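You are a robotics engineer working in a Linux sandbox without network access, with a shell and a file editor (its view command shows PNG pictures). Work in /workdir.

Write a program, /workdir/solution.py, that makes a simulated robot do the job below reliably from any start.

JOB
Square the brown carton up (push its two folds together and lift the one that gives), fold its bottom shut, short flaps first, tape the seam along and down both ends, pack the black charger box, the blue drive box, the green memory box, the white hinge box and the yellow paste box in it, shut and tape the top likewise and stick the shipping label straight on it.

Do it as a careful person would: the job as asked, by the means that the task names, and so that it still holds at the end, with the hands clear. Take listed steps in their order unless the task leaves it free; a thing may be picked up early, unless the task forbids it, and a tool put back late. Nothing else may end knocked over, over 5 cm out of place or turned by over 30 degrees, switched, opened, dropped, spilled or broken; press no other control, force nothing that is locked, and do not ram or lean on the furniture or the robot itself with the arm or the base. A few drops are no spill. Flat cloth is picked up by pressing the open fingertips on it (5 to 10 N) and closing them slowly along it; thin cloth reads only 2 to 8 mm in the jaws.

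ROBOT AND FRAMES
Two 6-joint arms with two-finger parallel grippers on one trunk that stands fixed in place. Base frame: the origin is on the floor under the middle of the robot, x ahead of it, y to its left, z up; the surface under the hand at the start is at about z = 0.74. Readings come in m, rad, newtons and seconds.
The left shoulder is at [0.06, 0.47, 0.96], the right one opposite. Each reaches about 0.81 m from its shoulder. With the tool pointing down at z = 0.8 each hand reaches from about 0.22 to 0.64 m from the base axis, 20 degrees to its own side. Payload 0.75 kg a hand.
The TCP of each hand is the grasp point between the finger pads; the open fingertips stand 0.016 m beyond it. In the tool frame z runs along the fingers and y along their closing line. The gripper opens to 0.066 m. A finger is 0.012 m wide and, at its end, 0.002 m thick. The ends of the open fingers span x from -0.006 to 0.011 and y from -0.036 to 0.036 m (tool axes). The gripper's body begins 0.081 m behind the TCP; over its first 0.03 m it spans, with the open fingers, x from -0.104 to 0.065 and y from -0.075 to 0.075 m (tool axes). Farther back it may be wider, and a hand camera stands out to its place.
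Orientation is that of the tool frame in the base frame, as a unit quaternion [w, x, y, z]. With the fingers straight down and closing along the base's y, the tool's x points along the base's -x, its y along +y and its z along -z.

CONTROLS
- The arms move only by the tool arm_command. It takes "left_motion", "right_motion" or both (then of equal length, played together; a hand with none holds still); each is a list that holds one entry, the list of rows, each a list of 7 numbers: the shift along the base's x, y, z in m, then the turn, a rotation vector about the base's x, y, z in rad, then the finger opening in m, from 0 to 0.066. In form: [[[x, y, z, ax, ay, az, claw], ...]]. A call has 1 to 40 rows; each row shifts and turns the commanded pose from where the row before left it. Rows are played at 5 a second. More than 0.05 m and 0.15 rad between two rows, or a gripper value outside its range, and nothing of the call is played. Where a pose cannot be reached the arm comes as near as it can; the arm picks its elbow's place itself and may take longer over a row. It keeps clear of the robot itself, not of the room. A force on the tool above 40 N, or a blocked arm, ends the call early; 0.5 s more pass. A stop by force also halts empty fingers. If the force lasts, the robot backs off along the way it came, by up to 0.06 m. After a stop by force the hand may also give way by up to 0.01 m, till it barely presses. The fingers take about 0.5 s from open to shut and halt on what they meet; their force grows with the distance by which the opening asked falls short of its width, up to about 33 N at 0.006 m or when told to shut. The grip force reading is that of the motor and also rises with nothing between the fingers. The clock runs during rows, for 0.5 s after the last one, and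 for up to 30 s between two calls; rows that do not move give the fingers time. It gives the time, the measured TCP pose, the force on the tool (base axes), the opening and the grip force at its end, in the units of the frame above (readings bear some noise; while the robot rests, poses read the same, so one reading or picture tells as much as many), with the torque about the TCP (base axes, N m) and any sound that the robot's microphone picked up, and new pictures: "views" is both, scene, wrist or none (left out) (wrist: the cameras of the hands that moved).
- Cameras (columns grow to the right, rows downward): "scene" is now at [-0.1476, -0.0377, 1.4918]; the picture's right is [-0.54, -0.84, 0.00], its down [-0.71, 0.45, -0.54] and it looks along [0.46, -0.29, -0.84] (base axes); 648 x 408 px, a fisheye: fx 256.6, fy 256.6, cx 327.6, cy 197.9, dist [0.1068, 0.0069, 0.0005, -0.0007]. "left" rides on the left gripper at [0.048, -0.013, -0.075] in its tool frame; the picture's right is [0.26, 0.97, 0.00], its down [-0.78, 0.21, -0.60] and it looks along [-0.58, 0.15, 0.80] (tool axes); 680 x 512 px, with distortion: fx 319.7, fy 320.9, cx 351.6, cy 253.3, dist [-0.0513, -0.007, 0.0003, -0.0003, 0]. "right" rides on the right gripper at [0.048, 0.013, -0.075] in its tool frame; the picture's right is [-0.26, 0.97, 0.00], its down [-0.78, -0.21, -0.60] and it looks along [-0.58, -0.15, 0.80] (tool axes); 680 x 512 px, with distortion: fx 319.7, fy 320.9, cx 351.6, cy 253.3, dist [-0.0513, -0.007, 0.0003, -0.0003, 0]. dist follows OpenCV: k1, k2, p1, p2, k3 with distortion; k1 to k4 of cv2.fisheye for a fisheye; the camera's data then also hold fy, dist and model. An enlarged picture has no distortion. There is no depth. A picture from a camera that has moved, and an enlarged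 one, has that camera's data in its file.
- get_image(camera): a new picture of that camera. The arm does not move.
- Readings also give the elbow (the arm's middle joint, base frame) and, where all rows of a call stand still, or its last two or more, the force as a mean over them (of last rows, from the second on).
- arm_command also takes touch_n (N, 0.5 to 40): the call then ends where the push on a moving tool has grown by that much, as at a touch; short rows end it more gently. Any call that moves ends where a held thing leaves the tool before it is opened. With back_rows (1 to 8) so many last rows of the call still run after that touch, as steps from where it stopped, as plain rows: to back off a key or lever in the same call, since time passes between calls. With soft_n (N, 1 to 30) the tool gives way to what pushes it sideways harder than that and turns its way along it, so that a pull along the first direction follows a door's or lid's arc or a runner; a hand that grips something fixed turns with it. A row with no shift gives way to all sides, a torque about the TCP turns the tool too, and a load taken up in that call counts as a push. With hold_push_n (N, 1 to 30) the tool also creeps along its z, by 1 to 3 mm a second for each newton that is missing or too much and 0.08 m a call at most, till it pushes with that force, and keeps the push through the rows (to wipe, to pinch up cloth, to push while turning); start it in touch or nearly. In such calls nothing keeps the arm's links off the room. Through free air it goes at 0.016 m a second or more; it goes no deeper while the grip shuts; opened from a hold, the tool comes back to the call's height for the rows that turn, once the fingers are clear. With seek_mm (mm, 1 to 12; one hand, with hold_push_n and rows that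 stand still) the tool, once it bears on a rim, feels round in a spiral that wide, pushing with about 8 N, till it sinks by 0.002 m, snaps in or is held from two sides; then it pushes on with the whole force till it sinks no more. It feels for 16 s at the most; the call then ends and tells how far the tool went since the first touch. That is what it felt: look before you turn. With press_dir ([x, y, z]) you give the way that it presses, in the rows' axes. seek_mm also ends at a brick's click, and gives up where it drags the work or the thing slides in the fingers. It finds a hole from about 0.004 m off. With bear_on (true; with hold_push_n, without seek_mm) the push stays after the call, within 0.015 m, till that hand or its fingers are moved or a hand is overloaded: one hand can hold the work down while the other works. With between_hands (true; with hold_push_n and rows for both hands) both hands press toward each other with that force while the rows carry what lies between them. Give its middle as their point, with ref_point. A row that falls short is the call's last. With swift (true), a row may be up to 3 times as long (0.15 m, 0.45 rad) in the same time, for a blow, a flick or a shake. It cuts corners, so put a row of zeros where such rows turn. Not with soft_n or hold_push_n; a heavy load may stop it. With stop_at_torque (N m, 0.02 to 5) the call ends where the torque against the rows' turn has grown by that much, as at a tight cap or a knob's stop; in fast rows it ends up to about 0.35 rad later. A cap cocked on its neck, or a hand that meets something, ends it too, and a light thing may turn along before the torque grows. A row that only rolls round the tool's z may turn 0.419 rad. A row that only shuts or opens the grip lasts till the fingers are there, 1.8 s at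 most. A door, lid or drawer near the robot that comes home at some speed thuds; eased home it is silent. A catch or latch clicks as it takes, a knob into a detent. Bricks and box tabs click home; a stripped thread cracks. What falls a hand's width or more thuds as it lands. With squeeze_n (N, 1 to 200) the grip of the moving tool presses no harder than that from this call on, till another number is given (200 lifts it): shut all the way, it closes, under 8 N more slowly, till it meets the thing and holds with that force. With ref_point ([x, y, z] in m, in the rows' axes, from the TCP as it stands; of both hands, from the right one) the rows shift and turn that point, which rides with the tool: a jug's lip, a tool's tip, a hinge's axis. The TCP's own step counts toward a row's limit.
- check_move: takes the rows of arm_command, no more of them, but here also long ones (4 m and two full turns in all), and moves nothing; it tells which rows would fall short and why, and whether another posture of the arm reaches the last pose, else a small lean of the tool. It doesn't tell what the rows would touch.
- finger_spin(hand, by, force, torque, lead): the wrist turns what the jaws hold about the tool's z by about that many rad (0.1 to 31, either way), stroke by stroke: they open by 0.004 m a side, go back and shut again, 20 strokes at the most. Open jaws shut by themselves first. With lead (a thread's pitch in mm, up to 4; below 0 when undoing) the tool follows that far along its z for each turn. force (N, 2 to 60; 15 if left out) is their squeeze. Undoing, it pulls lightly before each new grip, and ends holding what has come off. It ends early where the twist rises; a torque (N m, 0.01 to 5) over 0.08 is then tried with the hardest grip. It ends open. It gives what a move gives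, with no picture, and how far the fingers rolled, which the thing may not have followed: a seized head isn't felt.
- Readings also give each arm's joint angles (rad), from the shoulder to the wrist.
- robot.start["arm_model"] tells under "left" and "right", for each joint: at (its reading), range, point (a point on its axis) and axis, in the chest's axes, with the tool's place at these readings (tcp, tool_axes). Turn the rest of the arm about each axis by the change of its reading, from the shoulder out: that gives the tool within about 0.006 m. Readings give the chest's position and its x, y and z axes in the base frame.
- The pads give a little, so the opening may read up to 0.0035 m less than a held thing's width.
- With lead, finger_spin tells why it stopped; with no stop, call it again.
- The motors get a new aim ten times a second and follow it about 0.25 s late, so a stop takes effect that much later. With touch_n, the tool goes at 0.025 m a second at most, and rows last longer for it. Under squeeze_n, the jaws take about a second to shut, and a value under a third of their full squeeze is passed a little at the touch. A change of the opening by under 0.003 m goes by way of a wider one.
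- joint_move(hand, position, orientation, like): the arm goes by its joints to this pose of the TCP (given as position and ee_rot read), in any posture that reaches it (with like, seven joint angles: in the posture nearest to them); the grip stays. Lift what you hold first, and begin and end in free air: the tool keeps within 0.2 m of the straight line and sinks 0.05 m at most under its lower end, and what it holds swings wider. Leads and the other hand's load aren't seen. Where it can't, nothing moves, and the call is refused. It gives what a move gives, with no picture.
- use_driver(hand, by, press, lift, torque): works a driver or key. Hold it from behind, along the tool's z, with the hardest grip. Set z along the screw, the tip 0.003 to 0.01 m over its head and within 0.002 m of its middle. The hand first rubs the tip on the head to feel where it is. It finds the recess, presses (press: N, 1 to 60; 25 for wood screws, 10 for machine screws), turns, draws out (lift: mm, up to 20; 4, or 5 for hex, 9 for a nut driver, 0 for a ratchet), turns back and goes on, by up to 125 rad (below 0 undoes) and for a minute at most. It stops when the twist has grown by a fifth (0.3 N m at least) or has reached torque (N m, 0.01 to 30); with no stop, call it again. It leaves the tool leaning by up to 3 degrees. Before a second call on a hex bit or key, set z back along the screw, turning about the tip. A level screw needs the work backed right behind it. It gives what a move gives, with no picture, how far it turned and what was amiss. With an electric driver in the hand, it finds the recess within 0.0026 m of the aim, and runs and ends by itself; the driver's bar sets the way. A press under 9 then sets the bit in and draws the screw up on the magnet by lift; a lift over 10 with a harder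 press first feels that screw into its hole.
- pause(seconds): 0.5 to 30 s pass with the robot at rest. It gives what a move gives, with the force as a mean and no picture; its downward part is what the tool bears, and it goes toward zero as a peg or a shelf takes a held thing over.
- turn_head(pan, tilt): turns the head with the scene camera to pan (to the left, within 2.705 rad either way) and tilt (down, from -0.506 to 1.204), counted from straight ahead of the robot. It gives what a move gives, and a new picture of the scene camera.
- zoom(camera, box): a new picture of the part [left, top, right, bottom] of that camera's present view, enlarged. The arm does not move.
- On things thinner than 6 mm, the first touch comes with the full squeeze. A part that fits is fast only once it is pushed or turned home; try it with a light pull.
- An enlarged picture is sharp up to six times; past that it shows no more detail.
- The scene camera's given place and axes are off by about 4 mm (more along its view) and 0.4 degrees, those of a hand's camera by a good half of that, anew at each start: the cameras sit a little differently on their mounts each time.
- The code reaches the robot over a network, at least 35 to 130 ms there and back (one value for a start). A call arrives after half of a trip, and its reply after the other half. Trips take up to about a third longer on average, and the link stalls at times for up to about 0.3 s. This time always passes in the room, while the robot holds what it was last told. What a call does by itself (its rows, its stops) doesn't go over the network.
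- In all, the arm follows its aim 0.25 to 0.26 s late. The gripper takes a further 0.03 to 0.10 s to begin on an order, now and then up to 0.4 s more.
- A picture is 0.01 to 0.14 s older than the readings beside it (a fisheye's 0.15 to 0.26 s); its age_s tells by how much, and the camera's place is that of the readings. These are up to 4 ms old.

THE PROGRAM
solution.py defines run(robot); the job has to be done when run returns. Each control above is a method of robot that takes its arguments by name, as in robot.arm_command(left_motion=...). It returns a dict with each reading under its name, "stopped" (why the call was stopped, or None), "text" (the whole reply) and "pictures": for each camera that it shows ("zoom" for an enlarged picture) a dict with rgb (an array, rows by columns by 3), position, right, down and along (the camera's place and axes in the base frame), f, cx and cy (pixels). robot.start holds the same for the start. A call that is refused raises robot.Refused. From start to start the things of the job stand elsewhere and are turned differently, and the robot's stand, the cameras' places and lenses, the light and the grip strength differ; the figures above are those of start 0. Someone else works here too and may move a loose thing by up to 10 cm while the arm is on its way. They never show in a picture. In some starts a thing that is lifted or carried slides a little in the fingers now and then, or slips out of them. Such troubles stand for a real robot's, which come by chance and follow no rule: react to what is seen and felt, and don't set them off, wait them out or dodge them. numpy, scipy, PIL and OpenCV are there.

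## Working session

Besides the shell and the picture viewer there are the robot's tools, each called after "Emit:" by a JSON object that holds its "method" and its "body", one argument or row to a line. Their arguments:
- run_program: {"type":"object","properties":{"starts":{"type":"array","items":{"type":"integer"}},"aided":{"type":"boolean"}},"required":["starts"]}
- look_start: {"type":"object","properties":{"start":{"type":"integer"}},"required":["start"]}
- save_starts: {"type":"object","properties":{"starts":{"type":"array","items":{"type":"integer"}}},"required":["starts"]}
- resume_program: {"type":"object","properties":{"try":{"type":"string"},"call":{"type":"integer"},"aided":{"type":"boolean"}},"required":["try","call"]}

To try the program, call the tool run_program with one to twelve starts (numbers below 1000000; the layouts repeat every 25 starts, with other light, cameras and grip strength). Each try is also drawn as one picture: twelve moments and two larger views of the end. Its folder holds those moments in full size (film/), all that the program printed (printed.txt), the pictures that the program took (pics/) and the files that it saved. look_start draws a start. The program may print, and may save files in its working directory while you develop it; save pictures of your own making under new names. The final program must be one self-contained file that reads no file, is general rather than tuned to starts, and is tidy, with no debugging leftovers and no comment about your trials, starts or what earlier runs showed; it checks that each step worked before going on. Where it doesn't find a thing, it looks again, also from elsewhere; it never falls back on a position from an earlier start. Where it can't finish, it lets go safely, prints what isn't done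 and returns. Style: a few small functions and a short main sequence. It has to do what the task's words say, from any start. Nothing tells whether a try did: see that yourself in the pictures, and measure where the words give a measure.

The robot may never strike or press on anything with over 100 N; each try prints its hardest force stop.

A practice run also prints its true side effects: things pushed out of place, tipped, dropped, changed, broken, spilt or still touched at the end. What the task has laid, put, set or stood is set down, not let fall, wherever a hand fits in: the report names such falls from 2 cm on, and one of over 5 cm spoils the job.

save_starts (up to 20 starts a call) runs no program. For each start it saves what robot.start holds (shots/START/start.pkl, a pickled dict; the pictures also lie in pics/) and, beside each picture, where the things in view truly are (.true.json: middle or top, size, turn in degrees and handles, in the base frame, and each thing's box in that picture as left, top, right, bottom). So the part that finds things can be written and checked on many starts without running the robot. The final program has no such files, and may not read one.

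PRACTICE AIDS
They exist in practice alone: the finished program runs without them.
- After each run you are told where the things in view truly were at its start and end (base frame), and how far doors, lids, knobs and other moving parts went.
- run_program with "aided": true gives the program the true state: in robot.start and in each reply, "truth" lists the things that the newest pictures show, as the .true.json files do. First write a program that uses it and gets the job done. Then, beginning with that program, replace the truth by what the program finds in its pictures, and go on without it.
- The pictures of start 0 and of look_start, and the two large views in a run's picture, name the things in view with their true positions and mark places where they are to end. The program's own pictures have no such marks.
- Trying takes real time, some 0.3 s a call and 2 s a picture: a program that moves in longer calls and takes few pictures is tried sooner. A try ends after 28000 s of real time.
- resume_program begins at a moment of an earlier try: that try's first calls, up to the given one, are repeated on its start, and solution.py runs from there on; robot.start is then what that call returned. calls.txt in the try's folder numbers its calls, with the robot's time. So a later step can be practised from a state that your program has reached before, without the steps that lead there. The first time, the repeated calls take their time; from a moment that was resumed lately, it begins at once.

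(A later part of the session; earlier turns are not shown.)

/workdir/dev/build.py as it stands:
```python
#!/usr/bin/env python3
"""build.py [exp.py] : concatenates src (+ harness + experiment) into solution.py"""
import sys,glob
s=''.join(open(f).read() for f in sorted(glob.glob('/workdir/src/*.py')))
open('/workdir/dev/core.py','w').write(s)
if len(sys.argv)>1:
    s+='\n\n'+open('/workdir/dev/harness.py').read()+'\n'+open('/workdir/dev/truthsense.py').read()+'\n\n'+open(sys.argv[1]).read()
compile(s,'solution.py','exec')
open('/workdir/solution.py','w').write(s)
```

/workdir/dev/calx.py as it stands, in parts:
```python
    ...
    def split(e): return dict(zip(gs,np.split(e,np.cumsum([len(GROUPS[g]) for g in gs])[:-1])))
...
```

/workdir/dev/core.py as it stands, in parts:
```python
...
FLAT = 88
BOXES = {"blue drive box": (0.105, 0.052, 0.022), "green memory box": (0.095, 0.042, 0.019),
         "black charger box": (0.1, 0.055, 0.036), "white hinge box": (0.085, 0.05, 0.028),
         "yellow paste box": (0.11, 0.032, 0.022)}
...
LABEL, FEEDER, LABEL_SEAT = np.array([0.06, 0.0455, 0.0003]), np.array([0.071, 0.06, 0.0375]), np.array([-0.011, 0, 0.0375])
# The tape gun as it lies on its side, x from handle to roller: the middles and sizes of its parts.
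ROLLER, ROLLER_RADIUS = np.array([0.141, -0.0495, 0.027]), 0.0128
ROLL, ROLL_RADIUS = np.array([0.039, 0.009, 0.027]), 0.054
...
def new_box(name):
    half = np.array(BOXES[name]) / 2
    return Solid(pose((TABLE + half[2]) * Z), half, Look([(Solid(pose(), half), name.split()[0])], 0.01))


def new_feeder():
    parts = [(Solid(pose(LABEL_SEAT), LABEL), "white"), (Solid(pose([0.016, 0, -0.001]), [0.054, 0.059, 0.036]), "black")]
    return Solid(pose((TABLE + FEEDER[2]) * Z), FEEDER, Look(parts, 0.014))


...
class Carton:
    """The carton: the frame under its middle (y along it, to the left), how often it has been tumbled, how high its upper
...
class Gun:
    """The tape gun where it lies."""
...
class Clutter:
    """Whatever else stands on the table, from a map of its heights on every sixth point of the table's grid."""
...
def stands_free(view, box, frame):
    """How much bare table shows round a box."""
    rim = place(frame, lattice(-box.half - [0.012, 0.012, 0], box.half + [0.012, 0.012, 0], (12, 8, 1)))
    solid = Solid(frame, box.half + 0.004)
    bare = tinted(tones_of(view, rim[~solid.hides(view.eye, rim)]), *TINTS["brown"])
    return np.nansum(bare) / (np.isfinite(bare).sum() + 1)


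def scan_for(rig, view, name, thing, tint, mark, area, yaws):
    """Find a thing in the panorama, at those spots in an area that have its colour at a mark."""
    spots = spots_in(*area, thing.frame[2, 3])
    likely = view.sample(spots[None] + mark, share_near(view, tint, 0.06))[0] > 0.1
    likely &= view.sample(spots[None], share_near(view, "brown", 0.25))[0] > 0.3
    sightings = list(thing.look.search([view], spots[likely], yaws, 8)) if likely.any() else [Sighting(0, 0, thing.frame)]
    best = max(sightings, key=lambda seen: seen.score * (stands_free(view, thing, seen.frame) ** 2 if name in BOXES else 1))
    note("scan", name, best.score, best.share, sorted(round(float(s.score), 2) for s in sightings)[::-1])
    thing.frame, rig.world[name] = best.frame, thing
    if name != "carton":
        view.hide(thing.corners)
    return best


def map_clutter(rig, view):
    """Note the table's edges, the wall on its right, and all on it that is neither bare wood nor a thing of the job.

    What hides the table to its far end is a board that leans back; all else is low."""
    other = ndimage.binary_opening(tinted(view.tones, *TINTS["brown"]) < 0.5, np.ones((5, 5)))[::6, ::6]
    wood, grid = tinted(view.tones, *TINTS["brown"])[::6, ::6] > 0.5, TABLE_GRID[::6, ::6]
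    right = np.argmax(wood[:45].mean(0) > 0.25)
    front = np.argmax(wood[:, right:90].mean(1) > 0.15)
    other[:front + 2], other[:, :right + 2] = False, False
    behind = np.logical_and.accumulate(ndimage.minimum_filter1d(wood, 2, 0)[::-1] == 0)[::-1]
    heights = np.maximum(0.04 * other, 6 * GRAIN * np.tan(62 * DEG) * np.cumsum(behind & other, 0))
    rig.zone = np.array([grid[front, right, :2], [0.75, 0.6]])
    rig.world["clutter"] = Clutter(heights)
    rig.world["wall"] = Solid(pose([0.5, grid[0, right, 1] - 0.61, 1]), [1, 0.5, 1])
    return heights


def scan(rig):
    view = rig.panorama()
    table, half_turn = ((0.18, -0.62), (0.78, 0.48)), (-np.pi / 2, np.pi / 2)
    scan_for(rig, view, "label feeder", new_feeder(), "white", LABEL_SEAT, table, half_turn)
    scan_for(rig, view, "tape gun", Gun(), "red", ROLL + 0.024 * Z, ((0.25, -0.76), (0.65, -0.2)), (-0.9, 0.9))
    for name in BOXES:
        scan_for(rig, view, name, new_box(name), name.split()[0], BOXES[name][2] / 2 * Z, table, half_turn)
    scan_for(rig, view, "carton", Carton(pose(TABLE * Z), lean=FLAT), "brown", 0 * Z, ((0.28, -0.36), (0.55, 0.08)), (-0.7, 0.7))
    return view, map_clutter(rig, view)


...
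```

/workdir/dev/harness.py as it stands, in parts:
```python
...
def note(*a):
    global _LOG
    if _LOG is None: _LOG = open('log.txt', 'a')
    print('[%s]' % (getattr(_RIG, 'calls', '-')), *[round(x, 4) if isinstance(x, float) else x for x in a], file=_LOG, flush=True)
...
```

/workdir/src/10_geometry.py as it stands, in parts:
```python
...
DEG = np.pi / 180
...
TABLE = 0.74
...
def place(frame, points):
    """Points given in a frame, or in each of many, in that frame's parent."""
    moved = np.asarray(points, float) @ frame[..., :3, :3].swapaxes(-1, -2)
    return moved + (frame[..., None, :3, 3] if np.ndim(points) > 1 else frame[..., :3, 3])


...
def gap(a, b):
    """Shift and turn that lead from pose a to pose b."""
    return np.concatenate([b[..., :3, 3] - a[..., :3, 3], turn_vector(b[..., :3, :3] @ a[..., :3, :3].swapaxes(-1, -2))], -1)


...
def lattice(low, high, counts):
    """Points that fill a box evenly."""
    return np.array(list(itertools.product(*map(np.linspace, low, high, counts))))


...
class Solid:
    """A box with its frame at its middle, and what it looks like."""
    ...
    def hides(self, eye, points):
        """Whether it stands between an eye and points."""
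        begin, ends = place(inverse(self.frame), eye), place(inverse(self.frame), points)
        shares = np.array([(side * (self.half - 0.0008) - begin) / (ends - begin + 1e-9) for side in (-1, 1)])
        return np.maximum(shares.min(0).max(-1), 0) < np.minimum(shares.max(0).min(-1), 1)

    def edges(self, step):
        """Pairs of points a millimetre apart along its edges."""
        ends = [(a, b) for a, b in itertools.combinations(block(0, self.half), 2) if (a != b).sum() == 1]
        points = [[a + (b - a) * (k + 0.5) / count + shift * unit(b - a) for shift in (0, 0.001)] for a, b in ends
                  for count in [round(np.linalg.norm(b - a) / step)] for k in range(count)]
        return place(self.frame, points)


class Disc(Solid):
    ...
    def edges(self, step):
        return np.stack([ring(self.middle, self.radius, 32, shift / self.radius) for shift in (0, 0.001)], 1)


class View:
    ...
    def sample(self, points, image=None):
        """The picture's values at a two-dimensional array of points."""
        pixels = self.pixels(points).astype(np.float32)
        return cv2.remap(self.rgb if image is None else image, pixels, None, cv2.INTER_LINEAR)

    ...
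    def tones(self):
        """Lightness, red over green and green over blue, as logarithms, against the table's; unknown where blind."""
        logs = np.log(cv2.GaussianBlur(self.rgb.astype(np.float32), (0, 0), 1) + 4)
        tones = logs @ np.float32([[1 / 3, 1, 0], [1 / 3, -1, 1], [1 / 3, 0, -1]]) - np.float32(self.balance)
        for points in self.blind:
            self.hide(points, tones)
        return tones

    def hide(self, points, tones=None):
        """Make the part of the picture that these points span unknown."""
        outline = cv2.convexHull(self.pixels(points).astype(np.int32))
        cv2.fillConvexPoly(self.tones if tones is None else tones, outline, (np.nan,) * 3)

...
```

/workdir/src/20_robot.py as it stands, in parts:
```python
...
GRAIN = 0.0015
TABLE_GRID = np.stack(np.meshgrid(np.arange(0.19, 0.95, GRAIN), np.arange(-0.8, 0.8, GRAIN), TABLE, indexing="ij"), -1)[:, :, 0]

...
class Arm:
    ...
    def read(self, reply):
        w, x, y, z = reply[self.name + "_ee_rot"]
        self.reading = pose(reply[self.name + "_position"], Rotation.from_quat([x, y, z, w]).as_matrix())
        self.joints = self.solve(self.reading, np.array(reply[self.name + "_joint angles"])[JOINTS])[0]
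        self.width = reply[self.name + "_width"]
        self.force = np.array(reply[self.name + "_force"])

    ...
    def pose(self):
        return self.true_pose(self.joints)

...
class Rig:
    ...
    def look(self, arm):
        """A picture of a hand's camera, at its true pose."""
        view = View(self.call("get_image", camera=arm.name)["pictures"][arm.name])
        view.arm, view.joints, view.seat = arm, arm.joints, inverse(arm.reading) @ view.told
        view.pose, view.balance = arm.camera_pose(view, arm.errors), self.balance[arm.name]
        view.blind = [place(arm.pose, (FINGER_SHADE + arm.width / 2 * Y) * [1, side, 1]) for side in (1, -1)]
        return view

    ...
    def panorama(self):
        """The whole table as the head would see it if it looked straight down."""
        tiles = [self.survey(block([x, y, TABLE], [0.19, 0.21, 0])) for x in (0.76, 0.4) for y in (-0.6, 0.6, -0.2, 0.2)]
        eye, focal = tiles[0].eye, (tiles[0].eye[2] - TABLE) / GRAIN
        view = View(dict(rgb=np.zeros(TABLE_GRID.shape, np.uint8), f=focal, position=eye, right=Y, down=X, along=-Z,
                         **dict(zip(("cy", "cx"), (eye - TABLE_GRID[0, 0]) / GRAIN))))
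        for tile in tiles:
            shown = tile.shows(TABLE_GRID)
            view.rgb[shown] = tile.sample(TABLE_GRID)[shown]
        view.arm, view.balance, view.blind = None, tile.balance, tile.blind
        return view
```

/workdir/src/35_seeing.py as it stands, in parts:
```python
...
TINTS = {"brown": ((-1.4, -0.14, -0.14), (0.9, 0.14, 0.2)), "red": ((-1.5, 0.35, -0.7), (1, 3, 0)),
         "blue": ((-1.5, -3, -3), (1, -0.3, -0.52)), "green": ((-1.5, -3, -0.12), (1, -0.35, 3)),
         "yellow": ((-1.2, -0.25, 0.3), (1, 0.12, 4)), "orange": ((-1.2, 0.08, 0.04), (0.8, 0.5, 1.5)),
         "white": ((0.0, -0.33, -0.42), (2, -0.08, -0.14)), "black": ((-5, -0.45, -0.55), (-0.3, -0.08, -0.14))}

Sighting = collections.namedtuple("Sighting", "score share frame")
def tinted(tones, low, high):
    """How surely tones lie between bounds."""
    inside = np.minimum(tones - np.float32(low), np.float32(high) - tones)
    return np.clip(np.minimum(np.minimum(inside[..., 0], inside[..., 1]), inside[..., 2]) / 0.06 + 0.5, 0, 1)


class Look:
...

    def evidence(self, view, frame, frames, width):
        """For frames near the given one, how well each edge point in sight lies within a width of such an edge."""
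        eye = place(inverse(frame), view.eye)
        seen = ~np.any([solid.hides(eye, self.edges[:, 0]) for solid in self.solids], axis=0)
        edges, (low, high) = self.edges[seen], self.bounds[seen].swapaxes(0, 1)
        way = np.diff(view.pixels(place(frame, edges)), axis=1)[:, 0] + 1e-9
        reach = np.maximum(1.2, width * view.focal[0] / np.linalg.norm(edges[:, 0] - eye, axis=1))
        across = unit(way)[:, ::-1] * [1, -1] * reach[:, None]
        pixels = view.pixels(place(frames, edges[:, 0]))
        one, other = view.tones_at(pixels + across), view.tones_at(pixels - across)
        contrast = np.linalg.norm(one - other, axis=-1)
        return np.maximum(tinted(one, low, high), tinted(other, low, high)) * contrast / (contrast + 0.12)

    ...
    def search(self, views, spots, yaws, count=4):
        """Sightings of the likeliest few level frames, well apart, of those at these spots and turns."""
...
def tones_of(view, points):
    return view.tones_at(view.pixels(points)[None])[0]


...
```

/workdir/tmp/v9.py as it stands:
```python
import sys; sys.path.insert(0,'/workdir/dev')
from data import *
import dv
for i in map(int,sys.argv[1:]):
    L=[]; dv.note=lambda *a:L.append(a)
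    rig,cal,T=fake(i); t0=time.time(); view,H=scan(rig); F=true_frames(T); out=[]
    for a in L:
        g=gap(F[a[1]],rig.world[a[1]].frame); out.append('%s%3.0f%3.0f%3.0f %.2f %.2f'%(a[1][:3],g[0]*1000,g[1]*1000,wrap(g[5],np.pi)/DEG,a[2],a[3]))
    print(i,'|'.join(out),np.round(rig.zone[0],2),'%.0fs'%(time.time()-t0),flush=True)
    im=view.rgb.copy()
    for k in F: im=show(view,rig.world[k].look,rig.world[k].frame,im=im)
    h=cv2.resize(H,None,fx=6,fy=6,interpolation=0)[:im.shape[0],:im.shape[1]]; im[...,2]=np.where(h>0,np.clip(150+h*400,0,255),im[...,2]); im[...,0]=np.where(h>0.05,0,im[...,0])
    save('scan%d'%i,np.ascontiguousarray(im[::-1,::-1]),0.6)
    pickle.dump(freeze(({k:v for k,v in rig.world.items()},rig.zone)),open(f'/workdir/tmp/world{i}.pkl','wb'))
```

View /workdir/tmp/a.png

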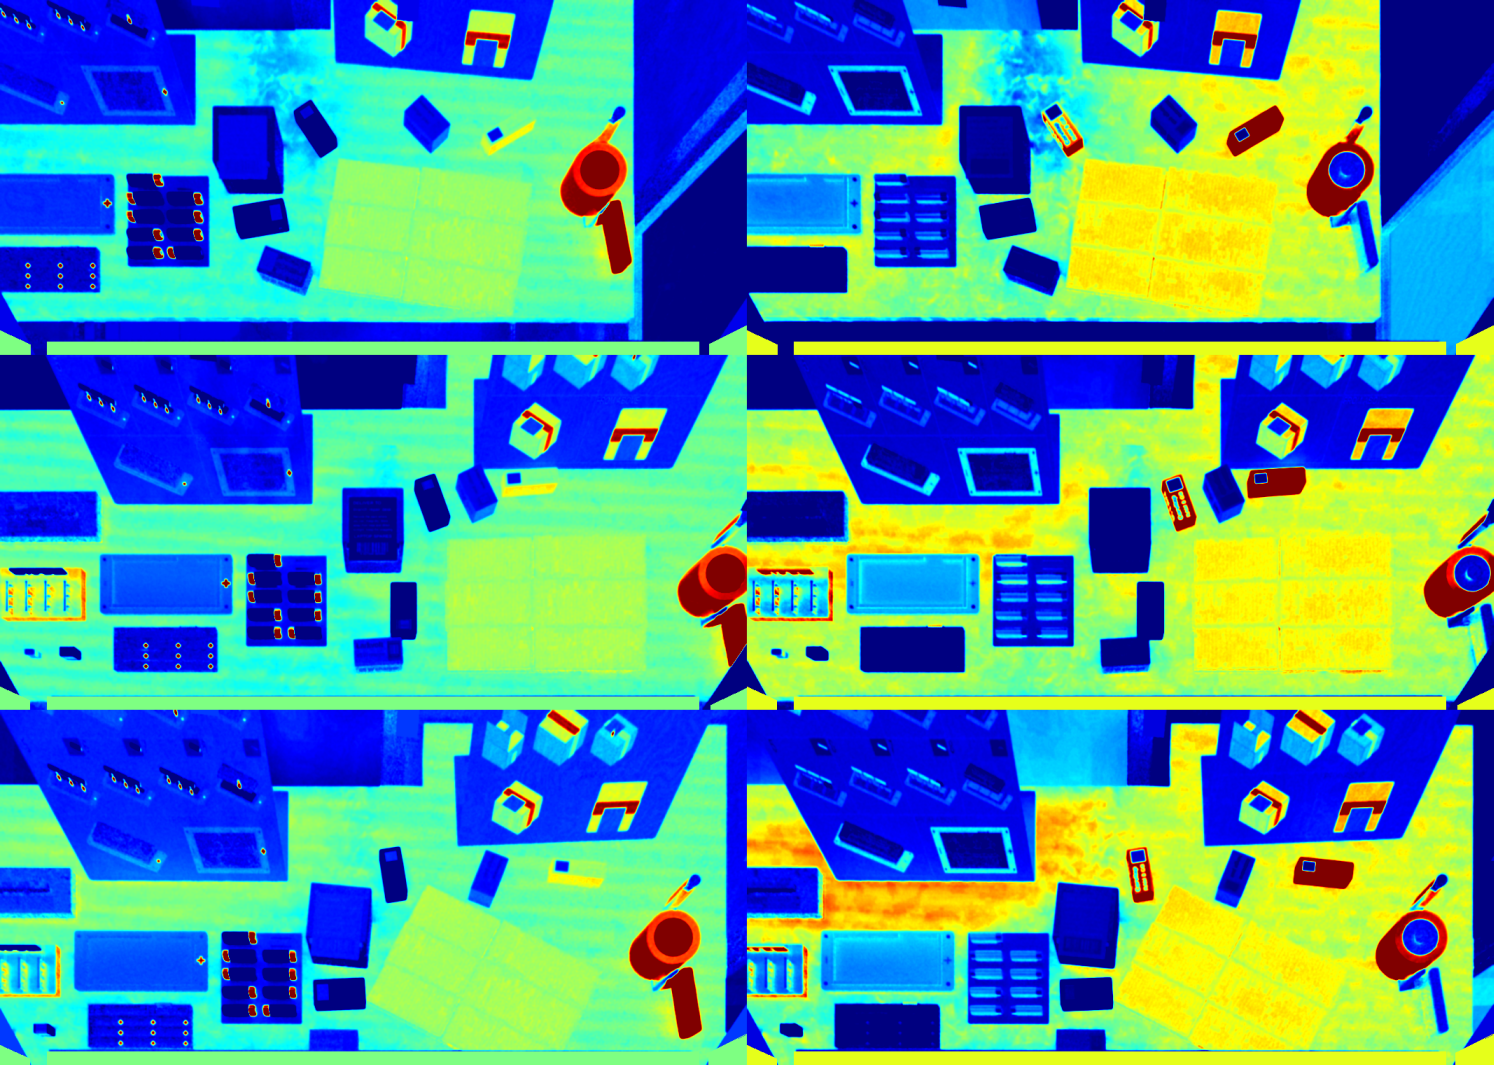

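```bash
cd /workdir && python3 - <<'E'
p='src/35_seeing.py'; s=open(p).read()
s=s.replace('"black": ((-5, -0.45, -0.55), (-0.3, -0.08, -0.14))','"black": ((-5, -0.45, -0.55), (-0.08, -0.1, -0.17))')
s=s.replace('''    def evidence(self, view, frame, frames, width):''','''    def evidence(self, view, frame, frames, width):''')
s=s.replace('''        edges, (low, high) = self.edges[seen], self.bounds[seen].swapaxes(0, 1)
''','''        seen = np.flatnonzero(seen)[::1 + len(self.edges) // 200 * (len(frames) > 500)]
        edges, (low, high) = self.edges[seen], self.bounds[seen].swapaxes(0, 1)
''')
open(p,'w').write(s)
p='src/20_robot.py'; s=open(p).read()
s=s.replace("np.arange(-0.8, 0.8, GRAIN)","np.arange(-0.85, 0.75, GRAIN)").replace("for y in (-0.6, 0.6, -0.2, 0.2)]","for y in (-0.65, 0.55, -0.25, 0.15)]")
open(p,'w').write(s)
E
cat > src/50_finding.py <<'E'


# ---------------------------------------------------------------- finding things

def spots_in(low, high, height):
    return lattice([*low, height], [*high, height], [*(np.subtract(high, low) / 0.007).astype(int), 1])


def bare_table(view):
    """Where the panorama shows wood or card, shiny patches included, and where it shows something else."""
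    brown = tinted(view.tones, *TINTS["brown"]) > 0.5
    smooth = np.linalg.norm(np.gradient(view.tones, axis=(0, 1)), axis=(0, 3)) < 0.04
    patches, count = ndimage.label(smooth)
    wood = brown | smooth & (ndimage.mean(brown, patches, np.arange(count + 1)) > 0.6)[patches]
    other = ndimage.binary_opening(~wood & np.isfinite(view.tones[..., 0]), np.ones((7, 7)))
    other = ndimage.binary_fill_holes(np.pad(other, ((0, 1), (0, 0)), constant_values=True))[:-1]
    return wood & ~other, other


def stands_free(view, box, frame):
    """How much bare table shows round a box."""
    rim = place(frame, lattice(-box.half - [0.012, 0.012, 0], box.half + [0.012, 0.012, 0], (12, 8, 1)))
    bare = tinted(tones_of(view, rim[~Solid(frame, box.half + 0.004).hides(view.eye, rim)]), *TINTS["brown"])
    return np.nansum(bare) / (np.isfinite(bare).sum() + 1)


def scan_for(rig, view, name, thing, tint, mark, area, yaws):
    """Find a thing in the panorama, at those spots in an area that have its colour at a mark."""
    spots, (wood, other) = spots_in(*area, thing.frame[2, 3]), bare_table(view)
    near = lambda found, size: view.sample(spots[None] + mark, cv2.blur(np.float32(found), (int(size / GRAIN),) * 2))[0]
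    likely = (near(tinted(view.tones, *TINTS[tint]) > 0.5, 0.06) > 0.08) & (near(wood, 0.25) > 0.2)
    bulky = near(ndimage.distance_transform_edt(other) > 0.044 / GRAIN, 0.09) > 0
    sightings = [seen for part in (likely & bulky, likely & ~bulky) if part.any() for seen in thing.look.search([view], spots[part], yaws)]
    worth = lambda seen: seen.score * (stands_free(view, thing, seen.frame) ** 2 if name in BOXES else 1)
    best = max(sightings, key=worth, default=Sighting(0, 0, thing.frame))
    note("scan", name, best.score, best.share, max([0] + [worth(s) / worth(best) for s in sightings if np.linalg.norm(gap(s.frame, best.frame)[:3]) > 0.03]))
    thing.frame, rig.world[name] = best.frame, thing
    if name != "carton":
        view.hide(thing.corners)
    return best


def map_clutter(rig, view):
    """Note the table's edges, the wall on its right, and all on it that is neither bare wood nor a thing of the job.

    What hides the table to its far end is a board that leans back; all else is low."""
    wood, other, grid = (part[::6, ::6] for part in (*bare_table(view), TABLE_GRID))
    right = np.argmax(wood[:45].mean(0) > 0.25)
    front = np.argmax(wood[:, right:90].mean(1) > 0.15)
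    other[:front + 2], other[:, :right + 2] = False, False
    behind = np.logical_and.accumulate(~wood[::-1])[::-1]
    heights = np.maximum(0.035 * other, 6 * GRAIN * np.tan(62 * DEG) * np.cumsum(behind & other, 0))
    rig.zone = np.array([grid[front, right, :2], [0.75, 0.6]])
    rig.world["clutter"] = Clutter(heights)
    rig.world["wall"] = Solid(pose([0.5, grid[0, right, 1] - 0.61, 1]), [1, 0.5, 1])
    return heights


def scan(rig):
    view = rig.panorama()
    table, half_turn = ((0.18, -0.62), (0.78, 0.48)), (-np.pi / 2, np.pi / 2)
    scan_for(rig, view, "label feeder", new_feeder(), "white", LABEL_SEAT, table, (-1.1, 1.1))
    scan_for(rig, view, "tape gun", Gun(), "red", ROLL + 0.024 * Z, ((0.25, -0.78), (0.65, -0.2)), (-0.9, 0.9))
    for name in sorted(BOXES, key=lambda name: name.startswith(("black", "white"))):
        scan_for(rig, view, name, new_box(name), name.split()[0], BOXES[name][2] / 2 * Z, table, half_turn)
    scan_for(rig, view, "carton", Carton(pose(TABLE * Z), lean=FLAT), "brown", 0 * Z, ((0.28, -0.36), (0.55, 0.08)), (-0.7, 0.7))
    return view, map_clutter(rig, view)
E
sed -i "s/'%s%3.0f%3.0f%3.0f %.2f %.2f'%(a\[1\]\[:3\],g\[0\]\*1000,g\[1\]\*1000,wrap(g\[5\],np.pi)\/DEG,a\[2\],a\[3\])/'%s%3.0f%3.0f%3.0f %.0f %.0f'%(a[1][:2],g[0]*1000,g[1]*1000,wrap(g[5],np.pi)\/DEG,a[3]*100,a[4]*100)/" tmp/v9.py
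python3 dev/build.py; (python3 tmp/v9.py 0 1 2 3 4 5 6 7 8 9 10 11 > tmp/o0 & python3 tmp/v9.py 12 13 14 15 16 17 18 20 21 22 23 24 > tmp/o1; wait); sort -n tmp/o0 tmp/o1; dev/mont.py tmp/a.png 4 0.75 tmp/scan{1,2,3,5,6,7,8,10,11,13,14,18,21,22,23,24}.png
```

```text
0 la  2  0  0 72 5|ta  2 -2  0 66 8|bl  0  1  0 68 19|gr  1  0 -0 68 0|ye  1  0 -1 71 33|bl -0  1  0 51 76|wh  1 -0 -2 47 46|ca  2 -0 -0 50 30 [ 0.26 -0.71] 35s
1 la -0 -0  0 60 1|ta  0 -4  1 55 18|bl -1 -1  0 65 13|gr -1  0 -0 67 0|ye -1 -2  2 70 0|bl  8395 -2 48 89|wh -0 -1  0 41 39|ca  2 -1  0 48 51 [ 0.23 -0.73] 33s
2 la  0  1 -1 63 20|ta -0  0  0 66 14|bl  1  1 -1 70 12|gr  0  1  0 70 2|ye -1  2  1 70 0|bl  1  2 -0 49 5|wh -0  2 -1 50 24|ca  2  2 -0 49 0 [ 0.23 -0.61] 34s
3 la -1 -0 -0 74 4|ta -0 -2  0 66 27|bl -0  0 -0 67 0|gr -2 -0 -1 68 0|ye -1  0 -0 72 36|bl  0  0  1 52 88|wh -1 -0 -2 49 25|ca  2 -0 -0 48 49 [ 0.23 -0.71] 30s
4 la  1 -1  0 72 5|ta  0 -2  0 64 15|bl  2 -0 -0 61 12|gr  1 -1 -0 69 0|ye -1  0 -0 70 4|bl  2 -1  0 53 70|wh  1 -0  0 60 35|ca  3 -1  0 48 48 [ 0.26 -0.75] 31s
5 la  0  1 -0 62 43|ta  0  1  0 59 9|bl -1  1  0 69 40|gr -1  2 -0 66 0|ye -0  2 -0 71 38|bl -2  1 -1 46 36|wh  0  2  0 54 31|ca  3  3  0 47 53 [ 0.23 -0.61] 32s
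6 la  2 -0  0 63 11|ta  3 -2  0 67 9|bl  1 -0  0 64 30|gr -1 -0  0 62 0|ye  1 -0  0 71 0|bl  2 -2 -1 45 60|wh  2  0  1 52 11|ca  4  0  0 47 50 [ 0.26 -0.58] 33s
7 la  1 -0  0 65 45|ta -0  1 -0 65 8|bl  1  1 -1 64 35|gr -0  1 -1 63 0|ye  0 -0 -0 69 0|bl  3  1  0 49 15|wh  1  1  0 46 42|ca  4  1  0 49 50 [ 0.26 -0.55] 33s
8 la  2  0  0 75 4|ta  4 -2  0 62 18|bl  2  0 -0 69 26|gr  2  2 -1 58 39|ye  5  0  1 68 18|bl 21409 27 46 69|wh  4  1  1 58 19|ca  4 -1 -0 48 35 [ 0.23 -0.76] 32s
9 la -1 -1 -0 66 54|ta -0 -2  0 65 28|bl -1  0  1 66 11|gr -1 -0 -0 70 0|ye -1 -1  1 69 11|bl -1 -0 -0 48 87|wh -0  0 -0 56 19|ca  2 -0 -0 49 38 [ 0.26 -0.63] 33s
10 la  1 -0 -0 73 50|ta  0 -2 -0 65 4|bl  1 -1  0 68 0|gr  0 -1 -0 71 31|ye -1 -0  0 69 0|bl -0 -1 -0 50 75|wh -0 -2 -0 48 49|ca  2 -1  0 49 35 [ 0.26 -0.71] 31s
11 la -0  1  0 73 20|ta -1 -1  0 64 9|bl  0  1 -0 61 35|gr -0  1  1 68 0|ye  0 -1 -0 70 0|bl -2  1  0 48 45|wh  0 -0  0 49 48|ca  2  0 -0 48 50 [ 0.23 -0.61] 29s
12 la  1  0  0 72 7|ta  0 -1  0 65 10|bl  0  1  0 59 23|gr -0  1 -0 72 0|ye  0  0 -1 72 38|bl  1  1  0 45 31|wh  1  1  0 46 41|ca  2  1 -0 48 65 [ 0.26 -0.57] 35s
13 la  1  1  0 61 6|ta  2 -1  0 63 13|bl -1 -0  1 51 28|gr  1  1 -0 68 0|ye  0  1  0 72 9|bl  0  1  0 57 34|wh  2  1  1 60 14|ca  2  1 -0 49 46 [ 0.23 -0.61] 35s
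14 la  1  1 -0 73 0|ta  1 -1  1 65 12|bl  2  0 -0 67 6|gr  0  0 -0 66 0|ye  0  1 -1 70 0|bl  2  1 -1 49 27|wh  1 -1 -0 47 33|ca  3  1  0 45 53 [ 0.23 -0.57] 30s
15 la -2 -0  0 74 50|ta -1 -2  1 63 19|bl -2 -0  0 68 9|gr -3 -0 -1 68 0|ye -3 -1  0 69 0|bl -2 -1  1 49 86|wh -1 -0 -0 51 32|ca  1 -2  0 48 55 [ 0.23 -0.75] 26s
16 la  0 -1 -0 74 8|ta  1 -4  0 64 22|bl -1 -2  0 74 27|gr -1 -1 -1 68 20|ye -0 -1  0 71 0|bl -1 -1  0 38 80|wh  1 -1 -0 56 37|ca  2 -2 -0 44 36 [ 0.23 -0.76] 27s
17 la  1  1  0 73 3|ta  4 -1  0 63 15|bl  1  1  0 66 28|gr  0  1 -0 68 0|ye  3  1  0 70 28|bl  1  0  0 48 51|wh  2  1  1 50 51|ca  4  0  0 47 54 [ 0.23 -0.61] 31s
18 la  1 -0 -0 72 14|ta  2 -3  0 64 26|bl  1  0 -1 68 0|gr  0 -1  0 73 0|ye  2 -2 -0 69 30|bl -1  1  1 41 11|wh  1 -0 -2 48 37|ca  2 -1  0 49 47 [ 0.23 -0.61] 30s
20 la -0 -0  1 74 0|ta  0 -1 -0 63 10|bl  0 -0 -0 70 0|gr -0 -0  0 70 0|ye -1  1  1 72 30|bl -1 -0  1 45 49|wh  1  1 -0 53 42|ca  3  0  0 48 51 [ 0.23 -0.62] 33s
21 la  2 -0  0 73 54|ta  5 -3  0 64 9|bl  1 -1 -0 69 0|gr  3 -1  1 68 31|ye  3 -1 -1 70 0|bl  2 -1  0 59 36|wh  2 -1  0 57 40|ca  4 -1 -0 48 53 [ 0.23 -0.61] 30s
22 la -0  1 -0 70 8|ta  1  0 -0 64 10|bl -0  2 -0 68 0|gr -1  2 -0 68 0|ye -0  2  1 68 0|bl -1  1  0 49 15|wh -0  1 -1 56 17|ca  2  1 -1 49 50 [ 0.26 -0.55] 31s
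23 la -2 -1 -0 65 26|ta -1 -1  1 62 12|bl -1  0  1 65 35|gr -1  1 -0 60 0|ye -2 -0  0 71 0|bl -1 -0 -0 50 62|wh -2 -0  0 51 18|ca  1 -0  0 43 41 [ 0.23 -0.65] 32s
24 la  1  2 -0 63 11|ta -1  2  0 64 16|bl  1  2 -0 66 0|gr  0  2 -0 67 26|ye -1  3 -1 70 0|bl 33359  2 49 21|wh  0  2 -1 57 27|ca  2  1  0 46 37 [ 0.23 -0.75] 29s
```

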